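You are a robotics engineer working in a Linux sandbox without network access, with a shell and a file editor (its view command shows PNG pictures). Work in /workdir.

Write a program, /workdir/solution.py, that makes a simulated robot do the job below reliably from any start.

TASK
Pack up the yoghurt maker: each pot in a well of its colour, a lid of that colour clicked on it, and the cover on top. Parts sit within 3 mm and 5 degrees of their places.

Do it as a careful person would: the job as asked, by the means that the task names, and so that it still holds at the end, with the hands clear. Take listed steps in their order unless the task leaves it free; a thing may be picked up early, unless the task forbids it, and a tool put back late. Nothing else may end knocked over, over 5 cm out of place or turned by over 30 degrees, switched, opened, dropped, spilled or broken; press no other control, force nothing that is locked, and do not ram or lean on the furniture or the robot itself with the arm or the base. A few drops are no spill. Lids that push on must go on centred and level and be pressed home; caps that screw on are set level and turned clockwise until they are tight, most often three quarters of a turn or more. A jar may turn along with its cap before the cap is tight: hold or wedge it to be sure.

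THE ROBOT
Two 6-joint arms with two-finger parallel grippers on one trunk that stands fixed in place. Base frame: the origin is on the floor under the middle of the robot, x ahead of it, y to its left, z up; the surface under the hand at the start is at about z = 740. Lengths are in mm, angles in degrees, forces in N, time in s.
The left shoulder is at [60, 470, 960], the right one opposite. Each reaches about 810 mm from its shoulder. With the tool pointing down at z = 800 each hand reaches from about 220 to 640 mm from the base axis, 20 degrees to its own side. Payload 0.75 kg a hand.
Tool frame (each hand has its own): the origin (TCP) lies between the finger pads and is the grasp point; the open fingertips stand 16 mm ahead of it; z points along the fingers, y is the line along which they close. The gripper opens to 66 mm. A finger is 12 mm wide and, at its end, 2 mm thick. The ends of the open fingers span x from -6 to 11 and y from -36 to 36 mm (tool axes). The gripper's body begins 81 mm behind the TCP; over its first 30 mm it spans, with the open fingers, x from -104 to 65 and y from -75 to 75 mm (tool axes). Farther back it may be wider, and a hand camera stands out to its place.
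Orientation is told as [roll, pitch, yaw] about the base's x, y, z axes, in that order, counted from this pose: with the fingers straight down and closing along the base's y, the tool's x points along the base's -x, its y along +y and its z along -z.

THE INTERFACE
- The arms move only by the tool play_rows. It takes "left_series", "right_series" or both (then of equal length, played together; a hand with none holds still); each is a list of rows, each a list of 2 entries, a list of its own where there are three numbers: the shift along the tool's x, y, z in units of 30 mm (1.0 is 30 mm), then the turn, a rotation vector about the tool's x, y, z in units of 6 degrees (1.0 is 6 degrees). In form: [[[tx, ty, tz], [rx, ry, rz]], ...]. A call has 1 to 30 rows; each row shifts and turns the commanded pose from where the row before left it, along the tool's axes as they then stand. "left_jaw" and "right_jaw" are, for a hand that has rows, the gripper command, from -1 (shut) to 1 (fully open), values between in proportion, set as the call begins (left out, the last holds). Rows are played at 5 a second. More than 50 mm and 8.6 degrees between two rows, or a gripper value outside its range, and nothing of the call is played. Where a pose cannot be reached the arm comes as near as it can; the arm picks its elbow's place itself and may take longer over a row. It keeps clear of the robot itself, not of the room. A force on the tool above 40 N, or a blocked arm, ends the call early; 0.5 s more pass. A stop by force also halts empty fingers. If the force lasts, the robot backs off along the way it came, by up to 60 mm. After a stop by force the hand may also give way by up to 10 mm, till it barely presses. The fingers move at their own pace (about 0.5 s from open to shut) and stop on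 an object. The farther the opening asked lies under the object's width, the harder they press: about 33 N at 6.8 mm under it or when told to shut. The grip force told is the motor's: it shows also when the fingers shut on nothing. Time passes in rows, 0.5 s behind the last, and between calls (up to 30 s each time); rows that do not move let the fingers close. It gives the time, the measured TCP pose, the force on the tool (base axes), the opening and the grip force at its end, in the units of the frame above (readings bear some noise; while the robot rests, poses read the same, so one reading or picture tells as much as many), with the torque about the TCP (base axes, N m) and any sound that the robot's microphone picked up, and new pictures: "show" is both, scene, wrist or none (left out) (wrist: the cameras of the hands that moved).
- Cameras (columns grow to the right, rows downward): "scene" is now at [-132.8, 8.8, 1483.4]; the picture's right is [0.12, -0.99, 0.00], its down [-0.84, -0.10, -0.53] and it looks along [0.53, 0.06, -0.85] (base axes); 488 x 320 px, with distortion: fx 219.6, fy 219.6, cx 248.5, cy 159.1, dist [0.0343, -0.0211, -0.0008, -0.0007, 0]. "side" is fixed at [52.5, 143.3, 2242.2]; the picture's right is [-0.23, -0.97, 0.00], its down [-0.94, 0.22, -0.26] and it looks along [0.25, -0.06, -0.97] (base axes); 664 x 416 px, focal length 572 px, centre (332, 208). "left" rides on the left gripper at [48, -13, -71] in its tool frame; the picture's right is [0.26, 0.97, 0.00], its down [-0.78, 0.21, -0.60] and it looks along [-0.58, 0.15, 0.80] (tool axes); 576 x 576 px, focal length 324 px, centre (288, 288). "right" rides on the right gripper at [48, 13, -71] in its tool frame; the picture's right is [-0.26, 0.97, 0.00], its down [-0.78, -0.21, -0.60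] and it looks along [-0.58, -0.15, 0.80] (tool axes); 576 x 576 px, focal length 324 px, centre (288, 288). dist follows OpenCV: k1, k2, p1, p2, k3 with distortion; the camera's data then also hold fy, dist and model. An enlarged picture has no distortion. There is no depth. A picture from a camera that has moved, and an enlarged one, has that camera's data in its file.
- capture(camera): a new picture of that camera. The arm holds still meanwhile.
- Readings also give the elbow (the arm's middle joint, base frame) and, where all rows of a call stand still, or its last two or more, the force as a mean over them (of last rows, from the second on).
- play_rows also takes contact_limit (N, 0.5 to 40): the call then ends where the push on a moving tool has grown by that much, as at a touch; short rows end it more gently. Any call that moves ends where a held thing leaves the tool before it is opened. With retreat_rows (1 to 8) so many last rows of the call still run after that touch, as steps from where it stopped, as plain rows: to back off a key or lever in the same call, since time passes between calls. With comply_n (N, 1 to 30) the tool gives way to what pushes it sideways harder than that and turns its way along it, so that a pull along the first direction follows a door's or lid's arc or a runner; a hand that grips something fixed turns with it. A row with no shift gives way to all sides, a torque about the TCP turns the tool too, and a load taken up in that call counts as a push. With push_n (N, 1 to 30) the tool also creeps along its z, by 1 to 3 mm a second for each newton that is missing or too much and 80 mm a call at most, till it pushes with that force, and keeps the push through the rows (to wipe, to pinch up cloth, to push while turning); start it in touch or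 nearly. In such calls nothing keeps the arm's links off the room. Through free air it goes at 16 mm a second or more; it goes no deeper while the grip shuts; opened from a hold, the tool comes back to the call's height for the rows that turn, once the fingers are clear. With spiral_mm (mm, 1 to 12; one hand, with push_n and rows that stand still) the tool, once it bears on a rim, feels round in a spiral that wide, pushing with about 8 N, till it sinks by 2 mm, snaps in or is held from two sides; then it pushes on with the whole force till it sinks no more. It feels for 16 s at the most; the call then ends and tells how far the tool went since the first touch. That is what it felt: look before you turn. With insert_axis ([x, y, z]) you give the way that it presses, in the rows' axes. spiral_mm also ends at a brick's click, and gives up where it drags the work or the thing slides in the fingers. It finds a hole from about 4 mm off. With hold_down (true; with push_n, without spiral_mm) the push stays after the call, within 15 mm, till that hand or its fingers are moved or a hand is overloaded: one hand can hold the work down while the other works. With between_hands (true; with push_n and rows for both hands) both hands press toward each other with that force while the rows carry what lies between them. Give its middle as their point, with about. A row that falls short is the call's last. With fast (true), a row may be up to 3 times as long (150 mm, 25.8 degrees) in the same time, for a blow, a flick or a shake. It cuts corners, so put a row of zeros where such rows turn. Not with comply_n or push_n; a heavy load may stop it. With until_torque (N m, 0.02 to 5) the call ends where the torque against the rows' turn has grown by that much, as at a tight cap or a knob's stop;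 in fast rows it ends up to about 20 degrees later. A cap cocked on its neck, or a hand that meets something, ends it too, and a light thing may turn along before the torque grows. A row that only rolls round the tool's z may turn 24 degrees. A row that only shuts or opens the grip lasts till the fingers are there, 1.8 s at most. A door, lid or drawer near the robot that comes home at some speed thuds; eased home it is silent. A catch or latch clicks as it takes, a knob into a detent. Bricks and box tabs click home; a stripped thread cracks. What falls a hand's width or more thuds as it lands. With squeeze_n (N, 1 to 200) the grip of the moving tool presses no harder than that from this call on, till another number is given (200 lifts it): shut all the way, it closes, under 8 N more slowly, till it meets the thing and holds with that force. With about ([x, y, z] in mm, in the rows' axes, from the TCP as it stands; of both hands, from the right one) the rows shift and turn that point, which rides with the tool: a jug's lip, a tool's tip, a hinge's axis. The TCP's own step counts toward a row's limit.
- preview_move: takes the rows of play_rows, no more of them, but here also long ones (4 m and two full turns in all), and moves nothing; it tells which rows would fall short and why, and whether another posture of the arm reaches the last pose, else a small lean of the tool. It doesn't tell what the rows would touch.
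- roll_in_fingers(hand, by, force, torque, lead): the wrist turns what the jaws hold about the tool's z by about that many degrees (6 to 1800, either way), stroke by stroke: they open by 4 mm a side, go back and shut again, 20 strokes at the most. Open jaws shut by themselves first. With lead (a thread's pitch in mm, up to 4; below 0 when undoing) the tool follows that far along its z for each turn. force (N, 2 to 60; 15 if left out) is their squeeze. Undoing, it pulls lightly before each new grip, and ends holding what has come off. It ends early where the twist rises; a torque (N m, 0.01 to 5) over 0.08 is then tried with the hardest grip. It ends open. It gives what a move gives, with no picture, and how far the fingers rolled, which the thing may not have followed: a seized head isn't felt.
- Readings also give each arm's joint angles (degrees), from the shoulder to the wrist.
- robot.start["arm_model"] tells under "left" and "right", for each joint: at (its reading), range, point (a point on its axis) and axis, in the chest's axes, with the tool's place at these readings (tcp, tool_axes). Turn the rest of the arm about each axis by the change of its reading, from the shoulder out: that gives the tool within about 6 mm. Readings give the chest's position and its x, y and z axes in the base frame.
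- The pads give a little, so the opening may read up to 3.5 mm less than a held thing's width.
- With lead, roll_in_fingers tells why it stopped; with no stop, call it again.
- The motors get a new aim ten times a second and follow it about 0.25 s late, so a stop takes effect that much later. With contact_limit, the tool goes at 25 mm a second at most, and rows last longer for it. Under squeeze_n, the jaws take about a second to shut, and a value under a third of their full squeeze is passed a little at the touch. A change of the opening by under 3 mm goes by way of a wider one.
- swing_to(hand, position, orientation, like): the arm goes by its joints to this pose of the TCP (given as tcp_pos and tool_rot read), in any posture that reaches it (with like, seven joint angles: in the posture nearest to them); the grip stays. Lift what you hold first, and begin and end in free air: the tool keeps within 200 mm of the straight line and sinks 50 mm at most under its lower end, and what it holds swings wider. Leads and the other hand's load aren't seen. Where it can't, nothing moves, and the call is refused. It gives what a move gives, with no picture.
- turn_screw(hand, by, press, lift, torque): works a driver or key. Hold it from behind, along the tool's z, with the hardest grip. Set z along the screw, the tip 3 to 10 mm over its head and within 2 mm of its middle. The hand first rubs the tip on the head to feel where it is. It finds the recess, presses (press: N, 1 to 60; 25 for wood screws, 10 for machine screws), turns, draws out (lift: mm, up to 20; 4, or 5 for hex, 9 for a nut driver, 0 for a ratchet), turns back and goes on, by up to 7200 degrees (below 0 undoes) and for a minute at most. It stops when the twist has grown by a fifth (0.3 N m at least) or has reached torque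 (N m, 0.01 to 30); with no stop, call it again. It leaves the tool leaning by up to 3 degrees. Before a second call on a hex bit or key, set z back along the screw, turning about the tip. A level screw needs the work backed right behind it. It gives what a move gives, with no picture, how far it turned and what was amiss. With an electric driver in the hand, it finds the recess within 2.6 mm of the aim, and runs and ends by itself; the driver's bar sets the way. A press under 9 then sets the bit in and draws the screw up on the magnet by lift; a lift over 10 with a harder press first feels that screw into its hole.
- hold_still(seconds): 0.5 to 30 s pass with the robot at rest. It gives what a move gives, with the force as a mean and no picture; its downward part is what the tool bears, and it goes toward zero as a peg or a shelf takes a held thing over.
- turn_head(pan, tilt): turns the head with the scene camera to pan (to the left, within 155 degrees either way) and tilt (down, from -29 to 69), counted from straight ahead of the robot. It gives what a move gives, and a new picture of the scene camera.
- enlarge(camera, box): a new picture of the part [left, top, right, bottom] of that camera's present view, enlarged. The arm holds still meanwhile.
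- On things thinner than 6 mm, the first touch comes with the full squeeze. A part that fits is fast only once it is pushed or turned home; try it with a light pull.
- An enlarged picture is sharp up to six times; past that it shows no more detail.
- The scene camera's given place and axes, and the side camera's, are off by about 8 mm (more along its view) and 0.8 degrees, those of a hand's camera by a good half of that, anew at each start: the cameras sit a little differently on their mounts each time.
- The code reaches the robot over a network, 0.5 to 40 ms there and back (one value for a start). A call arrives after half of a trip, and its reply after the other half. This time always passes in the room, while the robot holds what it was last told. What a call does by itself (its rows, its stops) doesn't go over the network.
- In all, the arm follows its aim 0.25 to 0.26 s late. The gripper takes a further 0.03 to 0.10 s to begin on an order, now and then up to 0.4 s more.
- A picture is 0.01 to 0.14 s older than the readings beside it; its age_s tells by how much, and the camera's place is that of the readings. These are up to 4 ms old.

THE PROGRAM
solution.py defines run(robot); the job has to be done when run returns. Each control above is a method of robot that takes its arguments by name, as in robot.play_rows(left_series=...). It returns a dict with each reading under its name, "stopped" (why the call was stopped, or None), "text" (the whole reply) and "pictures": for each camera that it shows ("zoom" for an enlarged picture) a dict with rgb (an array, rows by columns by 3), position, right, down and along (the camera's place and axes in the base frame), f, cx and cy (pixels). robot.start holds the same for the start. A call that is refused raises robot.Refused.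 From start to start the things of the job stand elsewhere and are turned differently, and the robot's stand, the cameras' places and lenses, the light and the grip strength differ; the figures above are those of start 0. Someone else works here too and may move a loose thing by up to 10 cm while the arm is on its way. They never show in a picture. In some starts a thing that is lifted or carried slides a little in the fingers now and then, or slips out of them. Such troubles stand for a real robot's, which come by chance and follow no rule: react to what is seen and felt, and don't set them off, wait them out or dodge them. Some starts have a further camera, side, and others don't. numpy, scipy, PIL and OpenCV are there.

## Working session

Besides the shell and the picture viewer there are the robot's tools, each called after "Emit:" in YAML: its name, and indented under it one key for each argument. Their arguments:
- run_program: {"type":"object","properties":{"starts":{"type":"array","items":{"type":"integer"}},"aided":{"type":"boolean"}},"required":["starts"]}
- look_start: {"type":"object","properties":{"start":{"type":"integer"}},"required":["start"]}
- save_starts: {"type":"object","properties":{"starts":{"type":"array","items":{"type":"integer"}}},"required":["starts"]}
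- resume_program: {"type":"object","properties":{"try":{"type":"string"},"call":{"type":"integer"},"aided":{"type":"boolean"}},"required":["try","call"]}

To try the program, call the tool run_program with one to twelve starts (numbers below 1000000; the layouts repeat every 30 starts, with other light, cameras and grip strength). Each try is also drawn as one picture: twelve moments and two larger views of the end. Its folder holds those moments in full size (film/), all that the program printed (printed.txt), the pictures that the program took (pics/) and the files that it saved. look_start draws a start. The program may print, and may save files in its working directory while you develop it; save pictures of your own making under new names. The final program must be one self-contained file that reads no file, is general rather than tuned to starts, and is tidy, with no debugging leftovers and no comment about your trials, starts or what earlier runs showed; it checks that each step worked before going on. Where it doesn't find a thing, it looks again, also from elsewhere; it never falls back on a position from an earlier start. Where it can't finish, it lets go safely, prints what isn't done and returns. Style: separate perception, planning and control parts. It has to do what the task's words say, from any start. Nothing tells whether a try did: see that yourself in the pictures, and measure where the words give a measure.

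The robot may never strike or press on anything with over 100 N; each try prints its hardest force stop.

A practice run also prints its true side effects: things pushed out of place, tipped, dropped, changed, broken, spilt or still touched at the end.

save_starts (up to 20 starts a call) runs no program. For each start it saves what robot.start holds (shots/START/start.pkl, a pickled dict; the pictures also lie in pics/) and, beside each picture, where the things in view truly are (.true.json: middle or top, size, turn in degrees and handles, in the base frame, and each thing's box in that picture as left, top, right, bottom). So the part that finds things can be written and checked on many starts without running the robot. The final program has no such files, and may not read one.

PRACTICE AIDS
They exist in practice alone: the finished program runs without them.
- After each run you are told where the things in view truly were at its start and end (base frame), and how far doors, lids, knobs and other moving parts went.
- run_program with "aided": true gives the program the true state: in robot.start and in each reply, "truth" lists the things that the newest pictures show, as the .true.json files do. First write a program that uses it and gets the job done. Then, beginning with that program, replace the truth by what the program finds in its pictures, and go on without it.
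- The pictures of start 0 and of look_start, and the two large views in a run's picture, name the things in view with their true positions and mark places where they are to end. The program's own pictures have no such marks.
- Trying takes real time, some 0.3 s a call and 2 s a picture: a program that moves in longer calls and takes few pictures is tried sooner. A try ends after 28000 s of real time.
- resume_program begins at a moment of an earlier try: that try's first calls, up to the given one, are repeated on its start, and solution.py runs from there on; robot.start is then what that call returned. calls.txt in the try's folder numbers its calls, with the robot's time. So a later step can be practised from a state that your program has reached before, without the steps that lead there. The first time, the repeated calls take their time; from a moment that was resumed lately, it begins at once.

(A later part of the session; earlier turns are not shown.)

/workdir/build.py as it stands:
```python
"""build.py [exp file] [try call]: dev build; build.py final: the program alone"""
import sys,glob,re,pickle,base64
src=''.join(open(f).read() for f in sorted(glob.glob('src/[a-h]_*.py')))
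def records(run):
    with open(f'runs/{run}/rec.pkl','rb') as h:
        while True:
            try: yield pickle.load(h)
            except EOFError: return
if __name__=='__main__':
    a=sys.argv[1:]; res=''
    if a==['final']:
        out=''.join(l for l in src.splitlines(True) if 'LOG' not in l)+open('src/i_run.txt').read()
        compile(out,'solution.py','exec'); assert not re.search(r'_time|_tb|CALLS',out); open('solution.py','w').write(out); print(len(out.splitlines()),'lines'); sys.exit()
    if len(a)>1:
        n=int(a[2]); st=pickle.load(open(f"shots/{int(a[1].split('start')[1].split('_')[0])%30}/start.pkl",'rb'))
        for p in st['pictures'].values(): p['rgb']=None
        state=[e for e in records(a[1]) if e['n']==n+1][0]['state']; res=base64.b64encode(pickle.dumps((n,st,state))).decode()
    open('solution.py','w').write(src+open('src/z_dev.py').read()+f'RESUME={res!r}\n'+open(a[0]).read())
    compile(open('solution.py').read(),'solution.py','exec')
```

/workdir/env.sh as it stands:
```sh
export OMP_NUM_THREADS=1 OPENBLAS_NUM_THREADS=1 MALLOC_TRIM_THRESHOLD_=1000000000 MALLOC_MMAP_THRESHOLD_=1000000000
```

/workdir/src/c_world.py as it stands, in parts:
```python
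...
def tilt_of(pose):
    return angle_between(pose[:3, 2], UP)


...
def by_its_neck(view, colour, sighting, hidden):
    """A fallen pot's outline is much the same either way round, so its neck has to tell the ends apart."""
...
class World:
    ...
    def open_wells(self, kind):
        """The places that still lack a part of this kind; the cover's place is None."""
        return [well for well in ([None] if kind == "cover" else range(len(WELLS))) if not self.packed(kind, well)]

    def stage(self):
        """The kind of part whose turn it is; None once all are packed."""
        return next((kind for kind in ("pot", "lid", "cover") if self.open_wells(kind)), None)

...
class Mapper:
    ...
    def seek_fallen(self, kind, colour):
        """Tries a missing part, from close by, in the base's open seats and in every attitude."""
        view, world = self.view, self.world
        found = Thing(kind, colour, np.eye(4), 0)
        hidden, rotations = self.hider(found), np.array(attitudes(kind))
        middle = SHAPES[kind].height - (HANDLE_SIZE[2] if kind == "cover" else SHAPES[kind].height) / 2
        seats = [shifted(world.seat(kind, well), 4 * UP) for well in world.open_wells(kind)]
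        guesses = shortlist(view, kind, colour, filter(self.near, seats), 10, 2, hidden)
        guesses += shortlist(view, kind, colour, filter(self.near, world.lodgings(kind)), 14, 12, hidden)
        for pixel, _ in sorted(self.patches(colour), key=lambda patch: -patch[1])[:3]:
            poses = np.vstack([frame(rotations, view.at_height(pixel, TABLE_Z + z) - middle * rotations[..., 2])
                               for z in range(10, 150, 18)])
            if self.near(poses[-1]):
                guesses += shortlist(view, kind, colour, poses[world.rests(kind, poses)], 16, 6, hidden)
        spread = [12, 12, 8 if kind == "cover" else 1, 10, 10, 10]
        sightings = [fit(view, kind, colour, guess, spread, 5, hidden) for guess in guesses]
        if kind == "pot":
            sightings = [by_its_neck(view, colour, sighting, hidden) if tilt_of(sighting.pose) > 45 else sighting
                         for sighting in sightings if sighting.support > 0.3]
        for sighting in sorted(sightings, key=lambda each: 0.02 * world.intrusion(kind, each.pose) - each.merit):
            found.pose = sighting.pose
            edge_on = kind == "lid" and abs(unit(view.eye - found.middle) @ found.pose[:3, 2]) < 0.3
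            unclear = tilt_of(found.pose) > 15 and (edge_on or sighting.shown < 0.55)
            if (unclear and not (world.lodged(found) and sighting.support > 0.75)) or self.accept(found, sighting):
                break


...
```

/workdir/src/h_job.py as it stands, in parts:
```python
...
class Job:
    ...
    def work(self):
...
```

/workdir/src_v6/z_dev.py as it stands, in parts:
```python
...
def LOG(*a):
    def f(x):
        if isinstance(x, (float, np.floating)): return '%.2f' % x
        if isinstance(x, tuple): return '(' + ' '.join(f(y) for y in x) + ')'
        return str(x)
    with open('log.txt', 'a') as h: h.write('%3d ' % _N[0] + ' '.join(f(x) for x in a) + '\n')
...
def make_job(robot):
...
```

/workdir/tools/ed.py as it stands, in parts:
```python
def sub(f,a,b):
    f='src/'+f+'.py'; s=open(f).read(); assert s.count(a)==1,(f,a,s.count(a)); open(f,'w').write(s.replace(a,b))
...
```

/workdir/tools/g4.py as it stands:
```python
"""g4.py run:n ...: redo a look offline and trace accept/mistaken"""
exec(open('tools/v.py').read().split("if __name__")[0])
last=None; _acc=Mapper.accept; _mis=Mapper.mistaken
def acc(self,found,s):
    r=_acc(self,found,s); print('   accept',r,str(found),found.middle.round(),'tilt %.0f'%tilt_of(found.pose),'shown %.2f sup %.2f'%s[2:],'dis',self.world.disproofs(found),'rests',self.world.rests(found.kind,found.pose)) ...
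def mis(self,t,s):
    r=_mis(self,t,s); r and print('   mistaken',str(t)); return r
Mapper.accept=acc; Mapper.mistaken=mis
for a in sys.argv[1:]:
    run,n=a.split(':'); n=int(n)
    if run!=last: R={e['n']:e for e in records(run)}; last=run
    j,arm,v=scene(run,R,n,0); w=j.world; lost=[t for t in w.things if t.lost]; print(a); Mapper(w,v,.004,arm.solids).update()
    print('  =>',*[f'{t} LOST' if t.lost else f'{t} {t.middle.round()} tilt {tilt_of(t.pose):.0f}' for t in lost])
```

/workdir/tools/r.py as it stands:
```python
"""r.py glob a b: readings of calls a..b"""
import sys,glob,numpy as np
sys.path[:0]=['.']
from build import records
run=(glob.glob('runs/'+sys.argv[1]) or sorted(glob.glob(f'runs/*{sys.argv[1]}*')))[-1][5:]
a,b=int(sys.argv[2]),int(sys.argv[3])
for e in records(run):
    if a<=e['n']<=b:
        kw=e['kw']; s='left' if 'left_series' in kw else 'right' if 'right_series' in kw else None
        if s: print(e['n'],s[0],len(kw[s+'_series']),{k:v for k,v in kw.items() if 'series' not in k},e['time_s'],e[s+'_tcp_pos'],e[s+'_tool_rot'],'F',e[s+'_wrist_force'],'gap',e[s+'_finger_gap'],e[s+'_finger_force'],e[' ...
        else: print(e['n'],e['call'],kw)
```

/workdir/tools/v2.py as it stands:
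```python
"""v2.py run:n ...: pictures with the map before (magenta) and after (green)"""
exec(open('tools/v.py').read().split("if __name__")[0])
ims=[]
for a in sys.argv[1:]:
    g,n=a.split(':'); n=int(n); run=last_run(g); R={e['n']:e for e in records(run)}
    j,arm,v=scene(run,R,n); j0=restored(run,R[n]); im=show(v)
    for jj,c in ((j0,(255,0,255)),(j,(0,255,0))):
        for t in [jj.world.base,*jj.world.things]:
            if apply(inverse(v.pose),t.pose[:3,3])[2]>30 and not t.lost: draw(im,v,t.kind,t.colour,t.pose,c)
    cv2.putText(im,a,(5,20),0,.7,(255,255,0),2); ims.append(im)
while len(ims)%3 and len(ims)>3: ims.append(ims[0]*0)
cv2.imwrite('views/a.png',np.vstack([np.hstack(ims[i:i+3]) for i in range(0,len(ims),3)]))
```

```bash
cd /workdir && . ./env.sh; cat tools/ed.py full.py; python - <<'EOF'
exec(open('tools/ed.py').read())
sub('c_world','''            sightings = [by_its_neck(view, colour, sighting, hidden) if tilt_of(sighting.pose) > 45 else sighting
                         for sighting in sightings if sighting.support > 0.3]''','''            sightings = [by_its_neck(view, colour, sighting, hidden) if 45 < tilt_of(sighting.pose) < 172 else sighting
                         for sighting in sightings if sighting.support > 0.3]''')
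EOF
timeout 300 python tools/g4.py 046_start3:{289,291,301,303,311,315,319,321,611,613,623,625,627} | grep -v "accept False"; ./L 046_start22 | awk '$1>=285 && $1<=360'
```

```text
def sub(f,a,b):
    f='src/'+f+'.py'; s=open(f).read(); assert s.count(a)==1,(f,a,s.count(a)); open(f,'w').write(s.replace(a,b))
def between(f,a,z,b):
    f='src/'+f+'.py'; s=open(f).read(); assert s.count(a)==1,(f,a,s.count(a)); i=s.index(a); k=s.index(z,i+1) if z else len(s); open(f,'w').write(s[:i]+b+s[k:])
def run(robot):
    global MOST_SETBACKS_IN_A_ROW
    MOST_SETBACKS_IN_A_ROW = 4
    j=make_job(robot)
    try: j.work()
    except Exception: LOG(_tb.format_exc()); print('CRASH')
046_start3:289
  => yellow pot LOST
046_start3:291
  => yellow pot LOST
046_start3:301
   accept True yellow pot [407.  26. 781.] tilt 162 shown 0.99 sup 0.60 dis 0 rests False
  => yellow pot [407.  26. 781.] tilt 162
046_start3:303
  => yellow pot LOST
046_start3:311
  => yellow pot LOST
046_start3:315
  =>
046_start3:319
   accept True yellow pot [402.  35. 780.] tilt 178 shown 0.89 sup 0.76 dis 0 rests False
  => yellow pot [402.  35. 780.] tilt 178
046_start3:321
  => yellow pot LOST
046_start3:611
   accept True yellow pot [401.  35. 781.] tilt 178 shown 0.89 sup 0.80 dis 0 rests False
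  => yellow pot [401.  35. 781.] tilt 178
046_start3:613
  => yellow pot LOST
046_start3:623
   accept True yellow pot [401.  35. 781.] tilt 179 shown 0.85 sup 0.64 dis 0 rests False
  => yellow pot [401.  35. 781.] tilt 179
046_start3:625
  => yellow pot LOST
046_start3:627
   accept True yellow pot [401.  35. 781.] tilt 179 shown 1.00 sup 0.91 dis 0 rests False
  => yellow pot [401.  35. 781.] tilt 179
287   gap 53.10 [ 0.87  0.51 -2.38] [432.77 -19.7  748.87] 0.04
289   in hand [ 0.11 -0.38 -0.    1.07 -0.07 -0.21] (0.91 0.98) 53.10
289   look 0.1s 1 base [-0.1 -0.1  0.2]
291   in hand [ 0.04 -0.03 -0.    0.04  0.04 -0.  ] (0.91 0.98) 53.10
291   look 0.1s 1 base [-0.   0.1  0.3]
292   settled 0 [ 0.17  0.43 -0.25]
293   enter [-0.65 -0.53 16.65]
294   floor [ 0.33 -1.22  0.19]
299   look 0.2s 3 red lid [-12.9   9.3   0.5] yellow pot [-0.4  0.5 -0.6]
299   left [-0.05  0.02 52.24  0.87  0.03 -0.35] True
299 MOVE left red pot None ([405.5 380.  775. ] 90.00) 11.10 66.00 90.00
301   look 0.2s 1 red pot [ 2.9 -3.6 -0.8] tilt 88
304   look 0.3s 0 UNSEEN red pot
307 SETBACK the left hand has come down on something
310 MOVE left red pot None ([405.5 380.  775. ] 90.00) 12.33 66.00 90.00
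312   look 0.2s 1 red pot [ 1.1 -0.9 -1.1] tilt 88
315   look 0.3s 0 UNSEEN red pot
321 SETBACK the left hand has come down on something
324 MOVE left red pot None ([405.5 380.  775. ] 90.00) 14.09 66.00 90.00
326   look 0.2s 1 red pot [-0.1  0.   0.1] tilt 88
329   look 0.3s 0 UNSEEN red pot
334 SETBACK the left hand has come down on something
337 MOVE left red pot None ([405.5 380.  775. ] 90.00) 15.67 66.00 90.00
339   look 0.2s 1 red pot [-0.2  0.6  1.1] tilt 88
342   look 0.3s 0 UNSEEN red pot
345   gap 52.40 [ 2.87 -1.1   3.48] [612.04 177.54 761.72] 87.88
347   in hand [-1.19  1.07 -0.1  -5.   -1.3  -2.11] (0.93 0.62) 52.40
347   look 0.0s 0
351   settled 3 [ 0.54  0.12 -0.6 ]
359   look 0.2s 2 red pot [ 0.4 -4.5 -0.2] tilt 90
359 MOVE left red pot None ([470. 380. 748.] 0.00) 10.59 66.00 47.50
```

```bash
cd /workdir && . ./env.sh; timeout 200 python tools/v2.py 046_start22:301 046_start22:304 046_start22:342; timeout 100 python tools/r.py 046_start22 303 310 | cut -c1-260; cat src/e_control.py
```

```text
303 l 6 {} 552.0 [619.9, 196.5, 805.6] [-30.7, -1.1, 4.3] F [2.5, -0.3, 1.5] gap 66.0 0.0  
304 l 1 {'show': 'wrist'} 552.7 [619.8, 196.5, 805.4] [-30.7, -1.1, 4.3] F [1.9, 0.2, 1.9] gap 66.0 0.0  
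305 l 7 {} 555.0 [620.5, 178.4, 772.7] [-30.9, -0.8, 4.6] F [-15.3, 6.8, 6.1] gap 66.0 0.0  
306 l 2 {} 556.0 [621.7, 177.5, 772.4] [-31.0, -0.9, 4.0] F [-16.9, 8.5, 10.9] gap 66.0 0.0  
307 l 2 {} 556.9 [621.8, 177.5, 772.2] [-30.9, -1.0, 3.9] F [-11.0, 5.6, 12.1] gap 65.8 0.2  
308 l 4 {'left_jaw': 1.0} 558.3 [621.8, 177.4, 772.2] [-30.9, -1.0, 3.9] F [-11.3, 6.0, 10.8] gap 65.9 0.1  
309 l 7 {} 560.2 [618.9, 197.9, 802.7] [-30.5, -1.0, 3.8] F [14.1, -5.0, -3.9] gap 65.8 0.1  
310 r 4 {'right_jaw': 1.0} 561.5 [349.8, -473.4, 1181.2] [2.6, -24.3, -4.3] F [0.3, 0.1, -0.8] gap 66.2 0.1  
# ======================================================================================
# Control
# ======================================================================================

STIFFNESS = np.array([43.0, 265, 227, 78, 37, 10.4])  # N m per radian
LEAST_STEP = 0.02  # degrees
BLOCKING_FORCE, MOST_MISS = 12.0, 16.0  # more than the joints' friction can account for
# What a fine move may miss by, as a twist in the base's axes.
LEEWAY, COVER_LEEWAY = np.array([1.2, 1.2, 2.5, 0.4, 0.4, 1.5]), np.array([0.4, 0.4, 0.2, 0.4, 0.4, 1])
ROW_SHIFT, ROW_TURN, MOST_ROWS = 30.0, 6.0, 30
FAST, CARRYING, SLOW, CREEPING = 36.0, 26.0, 12.0, 3.0  # mm per row


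class Setback(Exception):
    """A step did not work; the job takes stock and tries again."""


def lead(kinematics, joints, way):
    """How far each joint's command must lead it against sag and friction, rising (way 1) or falling (-1)."""
    span = norm(kinematics.forward(joints)[:2, 3] - kinematics.shoulder[:2])
    sag = np.array([0, 0.16 - span / 390, -0.55, 0, 0, 0])
    return sag + way * np.array([0.28, 0.1 + span / 1000, 0.38, 0.05, 0.03, 0.22])


def paced(kinematics, path, speed):
    """Samples a joint path row by row, easing in and out."""
    poses = kinematics.forward(path)
    angles = Rotation.from_matrix(np.swapaxes(poses[:-1, :3, :3], 1, 2) @ poses[1:, :3, :3]).magnitude()
    effort = np.max([norm(np.diff(poses[:, :3, 3], axis=0)) / speed, np.degrees(angles) / 6.5,
                     abs(np.diff(path, axis=0)).max(1) / 9], axis=0)
    done = np.r_[0, np.cumsum(effort + 1e-6)]
    count = int(np.ceil(done[-1] + 1.6)) if done[-1] > 0.5 else 1
    pace = np.minimum(1, 0.4 * (1 + np.minimum(np.arange(count), np.arange(count)[::-1])))
    return resampled(path, done, np.cumsum(pace) / pace.sum() * done[-1])


class Arm:
    """One arm: its calibration, its latest readings, and moves that make up for its soft joints."""

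    def __init__(self, robot, side):
        self.robot, self.side = robot, side
        self.kinematics = Kinematics(robot.start, side)
        self.heard_snap = False
        self._read(robot.start)
        self.way = np.zeros(6)
        self.command = self.holding_command
        self.offsets = np.zeros(6)
        picture = robot.start["pictures"][side]
        self.first_view = View(picture, told_pose(picture))
        self.mount = self.told_mount = inverse(self.tool) @ self.first_view.pose
        self.load, self.grip, self.load_seen = None, None, False

    def _read(self, reply):
        turn = Rotation.from_euler("xyz", reply[self.side + "_tool_rot"], degrees=True).as_matrix()
        self.reading = self.kinematics.inverse(frame(turn @ FINGERS_DOWN, reply[self.side + "_tcp_pos"]))
        self.reply, self.gap = reply, reply[self.side + "_finger_gap"]
        self.heard_snap |= "snap" in reply["text"]

    @property
    def joints(self):
        return self.reading + self.offsets

    @property
    def holding_command(self):
        """The command that would have brought the joints to rest where they are."""
        return self.reading + lead(self.kinematics, self.reading, self.way)

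    @property
    def tool(self):
        return self.kinematics.forward(self.joints)

    @property
    def solids(self):
        """What the hand itself puts in its camera's way."""
        return [(self.tool, box) for box in finger_boxes(self.gap)]

    @property
    def point(self):
        """The point of the tool frame that counts in fine moves: the load's foot, or the fingertips."""
        return inverse(self.grip)[:3, 3] if self.load else GRIP_POINT

    @property
    def leeway(self):
        return COVER_LEEWAY if self.load and self.load.kind == "cover" else LEEWAY

    def holds(self, kind, grip):
        """Whether the fingers have closed across a part's full width, or round a pot's neck."""
        width = SHAPES[kind].height if pinched(inverse(grip)) else WIDTH[kind]
        return -(9 if kind == "pot" else 3.8) < self.gap - width < 2.5

    def miss(self, tool):
        return apply(self.tool, self.point) - apply(tool, self.point)

    def view(self):
        self.play([self.command], show="wrist")
        return View(self.reply["pictures"][self.side], self.tool @ self.mount)

    def enlarged_view(self, box):
        picture = self.robot.enlarge(camera=self.side, box=[int(edge) for edge in box])["pictures"]["zoom"]
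        return View(picture, self.tool @ self.mount)

    def play(self, commands, **options):
        """Sends joint commands as rows of tool motion."""
        for first in range(0, len(commands), MOST_ROWS):
            batch = commands[first:first + MOST_ROWS]
            poses = self.kinematics.forward([self.command, *batch])
            steps = [pose_to_twist(step) for step in inverse(poses[:-1]) @ poses[1:]]
            rows = [[(step[3:] / ROW_SHIFT).tolist(), (step[:3] / ROW_TURN).tolist()] for step in steps]
            try:
                self._read(self.robot.play_rows(**{self.side + "_series": rows}, **options))
            except self.robot.Refused as refusal:
                raise Setback(f"the {self.side} arm refused a move: {refusal}") from refusal
            self.command = np.array(batch[-1])
            if self.reply["stopped"]:
                self.command, self.way = self.reading.copy(), np.zeros(6)
                raise Setback(f"the {self.side} arm was stopped: {self.reply['stopped']}")
            if "out of reach" in self.reply["text"]:
                self.command = self.holding_command
                raise Setback(f"the {self.side} arm fell short of a pose")

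    def follow(self, legs, speed):
        """Leads the joints along the legs of a path; gives which of them were moved."""
        at, command, commands = self.reading, self.command, []
        legs = [leg for leg in legs if np.ptp(leg, axis=0).max() > 0.1] or legs[-1:]
        goals = np.vstack([paced(self.kinematics, leg, speed) for leg in legs]) - self.offsets
        for goal in np.clip(goals, *self.kinematics.limits.T):
            moves = abs(goal - at) > LEAST_STEP
            self.way = np.where(moves, np.sign(goal - at), self.way)
            at = np.where(moves, goal, at)
            command = np.where(moves, goal + lead(self.kinematics, goal, self.way), command)
            commands.append(command)
        moved = command != self.command
        lead_in = np.linspace(self.command, commands[0], 2 + int(abs(commands[0] - self.command).max() / 3))[1:-1]
        self.play([*lead_in, *commands, command])
        return moved

    def learn(self, gain):
        """In free air, where the joints came to rest tells what the robot's command truly is."""
        self.command = self.command + gain * (self.holding_command - self.command)

    def travel(self, legs):
        self.learn(self.follow(legs, CARRYING if self.load else FAST))

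    def slopes(self, joints):
        """The twist of the hand's point, in the base's axes, for a degree of each joint."""
        tool, nearby = self.kinematics.forward(joints), self.kinematics.forward(joints + 0.01 * np.eye(6))
        return 100 * np.c_[Rotation.from_matrix(nearby[:, :3, :3] @ tool[:3, :3].T).as_rotvec(degrees=True),
                           apply(nearby, self.point) - apply(tool, self.point)]

    def bend_for(self, force):
        """How far the commands must lead the joints for the hand's point to press down with this force."""
        return np.degrees(np.degrees(-force * self.slopes(self.joints)[:, 5] / 1000) / STIFFNESS)

    def easiest(self, tool):
        """Joints near enough to a pose that leave the sticky ones alone, or at least do not turn them back."""
        goal = self.kinematics.inverse(tool)
        slopes = self.slopes(goal) / self.leeway
        for sticky, onward in (([0, 1, 2], 1e-3), ([0, 1, 2], np.inf), ([1, 2], np.inf), ([1], np.inf)):
            bounds = np.full((2, 6), np.inf) * [[-1], [1]]
            bounds[:, sticky] = [sign * np.where(self.way[sticky] == sign, onward, 1e-3) for sign in (-1, 1)]
            best = lsq_linear(slopes.T, (goal - self.joints) @ slopes, bounds, method="bvls")
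            if norm(best.fun) < 1:
                return self.joints + best.x
        return goal

    def glide(self, tool, speed=SLOW, free=True):
        """Goes to a pose close by; gives how far the hand stayed from it."""
        goal = self.easiest(tool)
        if abs(goal - self.joints).max() > 75:
            raise Setback(f"the {self.side} wrist would have to swing round")
        moved = self.follow([np.linspace(self.joints, goal, 8)], speed)
        if free and self.reply[self.side + "_wrist_force"][2] > BLOCKING_FORCE:
            raise Setback(f"the {self.side} hand has come down on something")
        if free and norm(self.miss(tool)) < MOST_MISS:
            self.learn(0.6 * moved)
        return self.miss(tool)

    def settle(self, tool, slack=2.0):
        """Corrects till the hand is within so many leeways of a pose."""
        for attempt in range(8):
            turn = Rotation.from_matrix(self.tool[:3, :3] @ tool[:3, :3].T).as_rotvec(degrees=True)
            if norm(np.r_[turn, self.miss(tool)] / self.leeway) < slack * (1 + attempt / 6):
                return
            if norm(self.glide(tool)) > MOST_MISS:
                break
        if norm(self.miss(tool) * [1, 1, 0.6]) > 4:
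            raise Setback(f"the {self.side} hand is held up")

    def press(self, force):
        """Bears down with a force and lets off again; gives the height that the hand's point came down to."""
        rest, bend = self.command, self.bend_for(force)
        steps = 2 + int(force / 4)
        self.play([rest + bend * min(step / steps, 1) for step in range(1, steps + 3)])
        height = apply(self.tool, self.point)[2]
        self.play([rest + bend / 2, rest])
        return height

    def unflip(self):
        """Brings a wrist that has flipped over back to its usual posture, well above the table."""
        if self.reply[self.side + "_joint angles"][5] < 0:
            goal = parked(self.kinematics)
            joints = self.kinematics.inverse(goal)
            self._read(self.robot.swing_to(
                hand=self.side, position=goal[:3, 3].tolist(), like=np.insert(joints, 2, 0).tolist(),
                orientation=Rotation.from_matrix(goal[:3, :3] @ FINGERS_DOWN).as_euler("xyz", degrees=True).tolist()))
            self.command, self.way = joints, np.zeros(6)

    def set_jaw(self, gap):
        self.play([self.command] * 4, **{self.side + "_jaw": float(np.clip(2 * gap / OPEN_GAP - 1, -1, 1))})
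```

View /workdir/views/a.png

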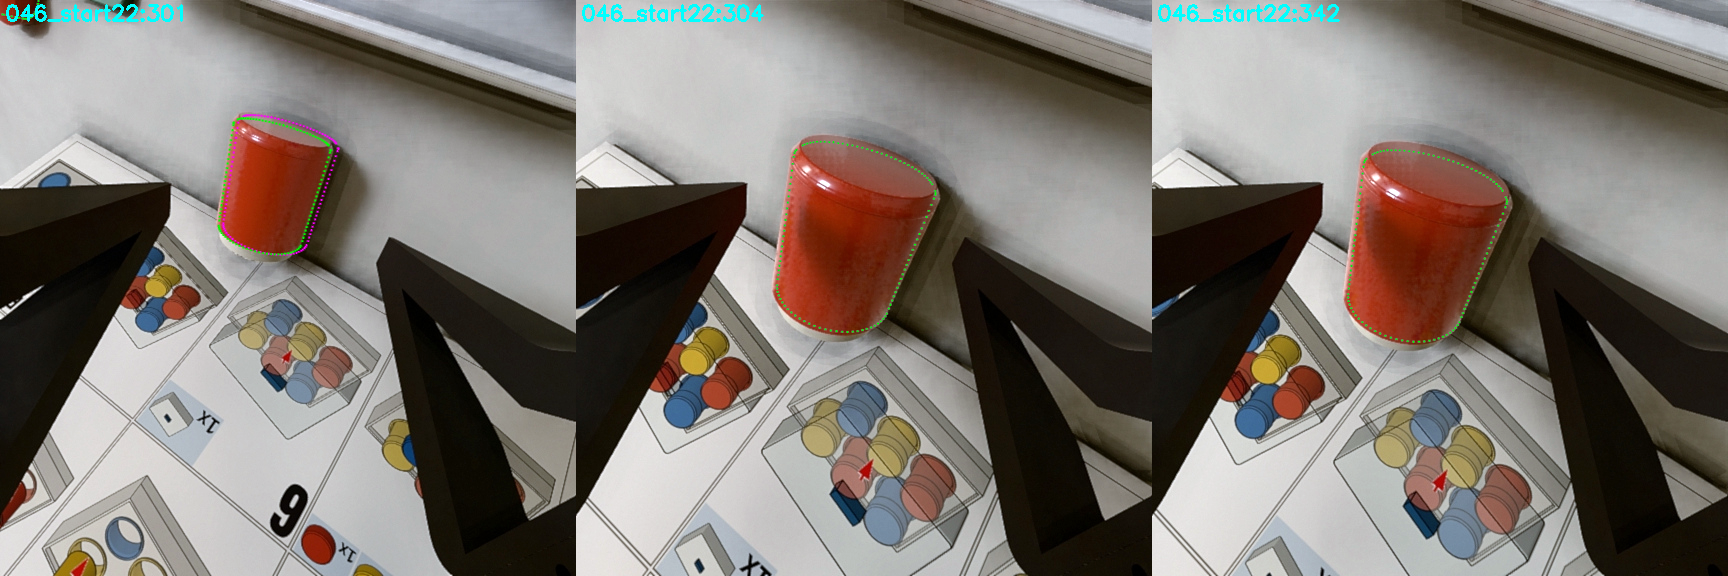

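```bash
cd /workdir && . ./env.sh; cat src/z_dev.py | cut -c1-220; cat > sc7.py <<'EOF'
def run(robot):
    global MOST_SETBACKS_IN_A_ROW
    MOST_SETBACKS_IN_A_ROW = 5
    j=make_job(robot); w=j.world; kind=w.stage()
    j.undone=lambda: w.open_wells(kind)
    try: j.work()
    except Exception: LOG(_tb.format_exc()); print('CRASH')
EOF
sed -n 283,290p runs/046_start3/calls.txt | cut -c1-120; python build.py sc7.py runs/046_start3 288; ls runs | tail -9
```

```text
from itertools import islice
import pickle as _pk, time as _time, base64 as _b64, traceback as _tb
np.set_printoptions(precision=2, suppress=True, linewidth=220)
_N = [0]; _LOGF = []; _REC = []
def CALLS(): return _N[0]
def LOG(*a):
    def f(x):
        if isinstance(x, (float, np.floating)): return '%.2f' % x
        if isinstance(x, tuple): return '(' + ' '.join(f(y) for y in x) + ')'
        return str(x)
    with open('log.txt', 'a') as h: h.write('%3d ' % _N[0] + ' '.join(f(x) for x in a) + '\n')
class _Spy:
    def __init__(s, r): s._r = r; s.start = r.start; s.Refused = r.Refused
    def __getattr__(s, k):
        fn = getattr(s._r, k)
        def call(**kw):
            _N[0] += 1; r = fn(**kw)
            e = {a: b for a, b in r.items() if a != 'pictures'}; e['n'] = _N[0]; e['call'] = k; e['kw'] = kw; e['pictures'] = {}
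            for c, p in r.get('pictures', {}).items():
                e['pictures'][c] = {**p, 'rgb': cv2.imencode('.jpg', p['rgb'][..., ::-1], [cv2.IMWRITE_JPEG_QUALITY, 97, cv2.IMWRITE_JPEG_SAMPLING_FACTOR, cv2.IMWRITE_JPEG_SAMPLING_FACTOR_444])[1]}
            if _JOB: e['state'] = dump(_JOB[0])
            with open('rec.pkl', 'ab') as h: _pk.dump(e, h)
            return r
        return call
_JOB = []
def dump(j):
    w = j.world
    return _pk.dumps(dict(base=w.base and vars(w.base), things=[vars(t) for t in w.things], boards=[(p, tuple(b)) for p, b in w.boards], table=w.table, scene=j.watcher.scene_mount,
        arms=[dict(command=a.command, way=a.way, offsets=a.offsets, mount=a.mount, grip=a.grip, load=None if a.load is None else w.things.index(a.load), reading=a.reading, gap=a.gap) for a in j.arms]))
def restore(j, d):
    d = _pk.loads(d); w = j.world; T = lambda t: Thing(**{k: v for k, v in t.items() if k in Thing.__dataclass_fields__}); w.base = d['base'] and T(d['base']); w.things = [T(t) for t in d['things']]; w.boards = [(p, Box(
    for a, e in zip(j.arms, d['arms']):
        vars(a).update(e); a.load = None if e['load'] is None else w.things[e['load']]
def make_job(robot):
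    robot = _Spy(robot)
    if RESUME:
        n, start, state = _pk.loads(_b64.b64decode(RESUME)); _N[0] = n; robot.start = start
        start.setdefault('text', '')
        for p in start['pictures'].values(): p['rgb'] = np.zeros((2, 2, 3))
    j = Job(robot); _JOB.append(j)
    if RESUME: restore(j, state)
    return j
283 526.1 s play_rows
284 527.8 s play_rows
285 529.1 s play_rows
286 530.9 s play_rows
287 532.2 s play_rows
288 535.3 s play_rows
289 536.0 s play_rows
290 544.9 s play_rows
045_start201
046_start10
046_start15
046_start18
046_start21
046_start22
046_start27
046_start3
046_start8
Traceback (most recent call last):
  File "/workdir/build.py", line 17, in <module>
    state=[e for e in records(a[1]) if e['n']==n+1][0]['state']; res=base64.b64encode(pickle.dumps((n,st,state))).decode()
                      ~~~~~~~^^^^^^
  File "/workdir/build.py", line 5, in records
    with open(f'runs/{run}/rec.pkl','rb') as h:
         ~~~~^^^^^^^^^^^^^^^^^^^^^^^^^^^^
FileNotFoundError: [Errno 2] No such file or directory: 'runs/runs/046_start3/rec.pkl'
```

```bash
cd /workdir && . ./env.sh; python build.py sc7.py 046_start3 287
```

```text
(no output)
```

Emit:
resume_program:
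  try: "046_start3"
  call: 287

```text
start 3: the program ran to its end; ended at 878 s after 149 calls; force stops 0; side effects: none; picture: runs/047_start3/film.png
truly, at the start (base frame, mm): yoghurt maker base middle [473.0, 229.0, 767.0], turned -88.0 degrees; yoghurt pot middle [724.0, -116.0, 774.0], turned 141.0 degrees; yoghurt pot middle [603.0, -214.0, 779.0], turned 136.0 degrees; yoghurt pot middle [321.0, -227.0, 774.0], turned 71.0 degrees; yoghurt pot middle [462.0, -105.0, 782.0], turned 166.0 degrees; yoghurt pot middle [622.0, -29.0, 774.0], turned -65.0 degrees; yoghurt pot middle [447.0, -226.0, 778.0], turned 15.0 degrees; clear cover middle [504.0, 565.0, 790.0], turned 83.0 degrees; pot lid middle [309.0, 441.0, 756.0], turned 88.0 degrees; pot lid middle [323.0, 72.0, 755.0], turned 175.0 degrees; pot lid middle [355.0, 538.0, 756.0], turned 174.0 degrees; pot lid middle [376.0, -9.0, 756.0], turned 93.0 degrees; pot lid middle [364.0, -107.0, 756.0], turned 23.0 degrees; pot lid middle [313.0, 179.0, 748.0], turned 151.0 degrees; parts board middle [449.0, -60.0, 744.0], turned -90.0 degrees; yoghurt maker leaflet middle [779.0, 230.0, 873.0], turned -90.0 degrees
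truly, at the end (base frame, mm): yoghurt maker base middle [473.0, 229.0, 767.0], turned -88.0 degrees; yoghurt pot middle [431.0, 297.0, 796.0], turned -126.0 degrees; yoghurt pot middle [514.0, 161.0, 796.0], turned -157.0 degrees; yoghurt pot middle [508.0, 301.0, 796.0], turned -155.0 degrees; yoghurt pot middle [436.0, 157.0, 796.0], turned 152.0 degrees; yoghurt pot middle [512.0, 231.0, 796.0], turned -56.0 degrees; yoghurt pot middle [433.0, 229.0, 796.0], turned -55.0 degrees; clear cover middle [504.0, 565.0, 790.0], turned 83.0 degrees; pot lid middle [309.0, 441.0, 756.0], turned 88.0 degrees; pot lid middle [321.0, 72.0, 755.0], turned 175.0 degrees; pot lid middle [355.0, 538.0, 756.0], turned 174.0 degrees; pot lid middle [363.0, -37.0, 756.0], turned 96.0 degrees; pot lid middle [363.0, -107.0, 756.0], turned 23.0 degrees; pot lid middle [313.0, 179.0, 748.0], turned 151.0 degrees; parts board middle [449.0, 520.0, 744.0], turned -90.0 degrees
Setback: the yellow pot is not where it was.
Setback: the yellow pot is not where it was.
```

```bash
cd /workdir && python build.py final; ./L | head -90
```

```text
2374 lines
289   look 5.4s 4 LOST yellow pot
291   look 6.2s 5 LOST yellow pot blue lid [-13.6 -28.4  -0.3]
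299   survey ['yellow pot'] 1
301   look 3.2s 5 yellow pot [ -34.5  -88.8 -117.4] tilt 179
301 MOVE right yellow pot None ([435.6  54.4 775. ] 90.00) 12.97 66.00 -117.50
304   look 0.3s 2 UNSEEN yellow pot
304 SETBACK the yellow pot is not where it was
309   look 3.4s 5
309 MOVE right yellow pot None ([435.6  54.4 775. ] 90.00) 12.99 66.00 -117.50
312   look 0.3s 2 UNSEEN yellow pot
312 SETBACK the yellow pot is not where it was
317   look 3.1s 4 LOST yellow pot
319   look 3.7s 4 LOST yellow pot
327   survey ['yellow pot'] 1
329   look 3.2s 4 LOST yellow pot
331   look 3.5s 4 LOST yellow pot
333   look 0.4s 6
333 MOVE left yellow pot None ([435.6  54.4 775. ] 90.00) 12.20 66.00 118.00
335   look 0.3s 4 yellow pot [-0.3 -1.4  0.6] tilt 180
338   look 0.3s 3 yellow pot [-1.3 -0.1  0.9] tilt 180
341   gap 53.40 [-0.34  0.47 -0.48] [400.09  33.98 816.07] 179.97
343   in hand [-0.21 18.44  0.04 -6.5  -0.27  0.02] (0.68 0.45) 53.40
343   look 0.0s 0
344   settled 0 [-0.12 -0.2   1.96]
352   look 0.4s 0 UNSEEN yellow pot
352 MOVE right yellow pot None ([420.  40. 748.] 0.00) 9.00 66.00 47.50
355   look 0.4s 3 yellow pot [ 7.6 -6.4 -9.9] tilt 90
355 MOVE right yellow pot None ([420.  40. 748.] 0.00) 9.17 66.00 52.50
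357   look 0.3s 3 yellow pot [ 0.2  1.3 -3.5] tilt 92
360   look 0.3s 2 yellow pot [-0.7 -1.8  2.4] tilt 91
363   gap 52.60 [0.47 0.97 0.5 ] [450.19  50.01 770.84] 90.95
365   in hand [-0.14 -0.22  0.   -1.63 -0.52  0.03] (0.68 0.85) 52.60
365   look 0.1s 1
367   settled 1 [0.18 0.08 0.37]
375   look 0.1s 4 yellow pot [ 0.4 -0.8 -0.7]
375 MOVE left yellow pot 4 False 0.40 66.00 -0.00
378   look 0.2s 4 yellow pot [ 3.4 -0.3  2.7]
381   look 0.1s 1 yellow pot [-0.4 -0.5 -0. ]
383   gap 53.30 [1.14 0.4  0.65] [424.18  40.26 749.19] 0.02
385   in hand [ 0.13 -0.04 -0.    0.45  0.29  0.01] (0.94 0.98) 53.30
385   look 0.1s 1 base [-0.3  1.6  0.9]
387   in hand [ 0.1   0.02 -0.   -0.01  0.12 -0.05] (0.94 0.96) 53.30
387   look 0.1s 1 base [-0.3 -0.1  0.3]
388   settled 0 [-0.47  0.39  0.39]
389   enter [ 0.1   0.31 16.62]
390   floor [ 0.34 -0.06 -0.34]
395   look 0.1s 3 yellow pot [-0.1  1.   0.1]
395   left [-0.02  0.   45.94 -0.12 -0.47 -0.21] True
395 MOVE right red pot None ([430.  40. 748.] 0.00) 12.19 66.00 55.00
398   look 0.0s 1 red pot [ 0.1  0.5 -0. ]
401   look 0.1s 1 red pot [-0.6 -0.5  0.1]
404   gap 52.30 [-1.91  1.44 -2.42] [ 727.85 -117.6   739.75] 0.06
406   in hand [-0.17 -0.12 -0.    1.15 -0.3   0.18] (0.75 0.98) 52.60
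406   look 0.0s 0
407   settled 0 [-0.14  0.43  2.18]
415   look 0.1s 3 red pot [ 1.   0.1 -2.7]
415 MOVE left red pot 5 False 0.50 66.00 -0.00
418   look 0.1s 4 red pot [ 3.5 -0.3  2.1]
421   look 0.1s 1 red pot [-0.4 -0.4  0.5]
423   gap 53.00 [-0.21  0.06  0.33] [434.71  40.57 748.7 ] 0.02
425   in hand [ 0.04  0.17 -0.    0.3   0.24  0.09] (0.95 0.97) 53.00
425   look 0.1s 1 base [-1.9 -0.9 -0.6]
427   in hand [-0.01 -0.01 -0.    0.02 -0.01 -0.01] (0.95 0.98) 53.00
427   look 0.0s 1 base [-0.1 -0.3  0.2]
428   settled 0 [-0.36 -0.35  0.6 ]
429   enter [ 0.4  -0.01 16.33]
430   floor [ 0.43 -1.05  0.17]
435   look 0.1s 3 red pot [ 0.6  1.1 -0.9]
435   left [-0.05 -0.01 44.41  1.13  0.24 -0.46] True
436 END []
```

```bash
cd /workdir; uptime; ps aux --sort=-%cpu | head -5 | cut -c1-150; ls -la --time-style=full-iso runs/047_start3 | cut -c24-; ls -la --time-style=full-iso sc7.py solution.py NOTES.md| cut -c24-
```

```text
 14:53:38 up  3:22,  0 users,  load average: 0.01, 0.13, 0.18
USER       PID %CPU %MEM    VSZ   RSS TTY      STAT START   TIME COMMAND
root         1  0.4  0.3  66928 13984 ?        S<Ll 11:31   0:56 /process_api --firecracker-init --addr 0.0.0.0:2024 --max-ws-buffer-size 32768 --bloc
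root       433  0.3  0.0      0     0 ?        I    11:31   0:40 [kdamond.0]
root      4677  0.0  0.0      0     0 ?        I    14:48   0:00 [kworker/0:1-virtio_vsock]

ent    4096 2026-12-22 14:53:25.970093758 +0000 .
ent    4096 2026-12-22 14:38:47.070056688 +0000 ..
ent    9368 1970-01-01 00:00:00.000000000 +0000 calls.txt
ent    4096 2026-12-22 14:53:25.914093756 +0000 film
ent 1383571 1970-01-01 00:00:00.000000000 +0000 film.png
ent    3300 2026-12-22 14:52:59.130092626 +0000 log.txt
ent    4096 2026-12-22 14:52:57.081008204 +0000 pics
ent      90 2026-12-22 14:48:16.282080696 +0000 printed.txt
ent 6157926 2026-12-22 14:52:59.127215557 +0000 rec.pkl
ent  137979 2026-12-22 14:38:47.074655002 +0000 solution.py
t   3806 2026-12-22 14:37:41.582053926 +0000 NOTES.md
t    248 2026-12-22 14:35:12.310047630 +0000 sc7.py
t 119172 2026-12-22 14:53:30.705873464 +0000 solution.py
```

```bash
cd /workdir && python build.py final && grep -c LOG solution.py; awk 'length>120' solution.py | wc -l; cp solution.py final_v3.py; rm -rf src_v7; cp -r src src_v7
```

```text
2374 lines
0
0
```

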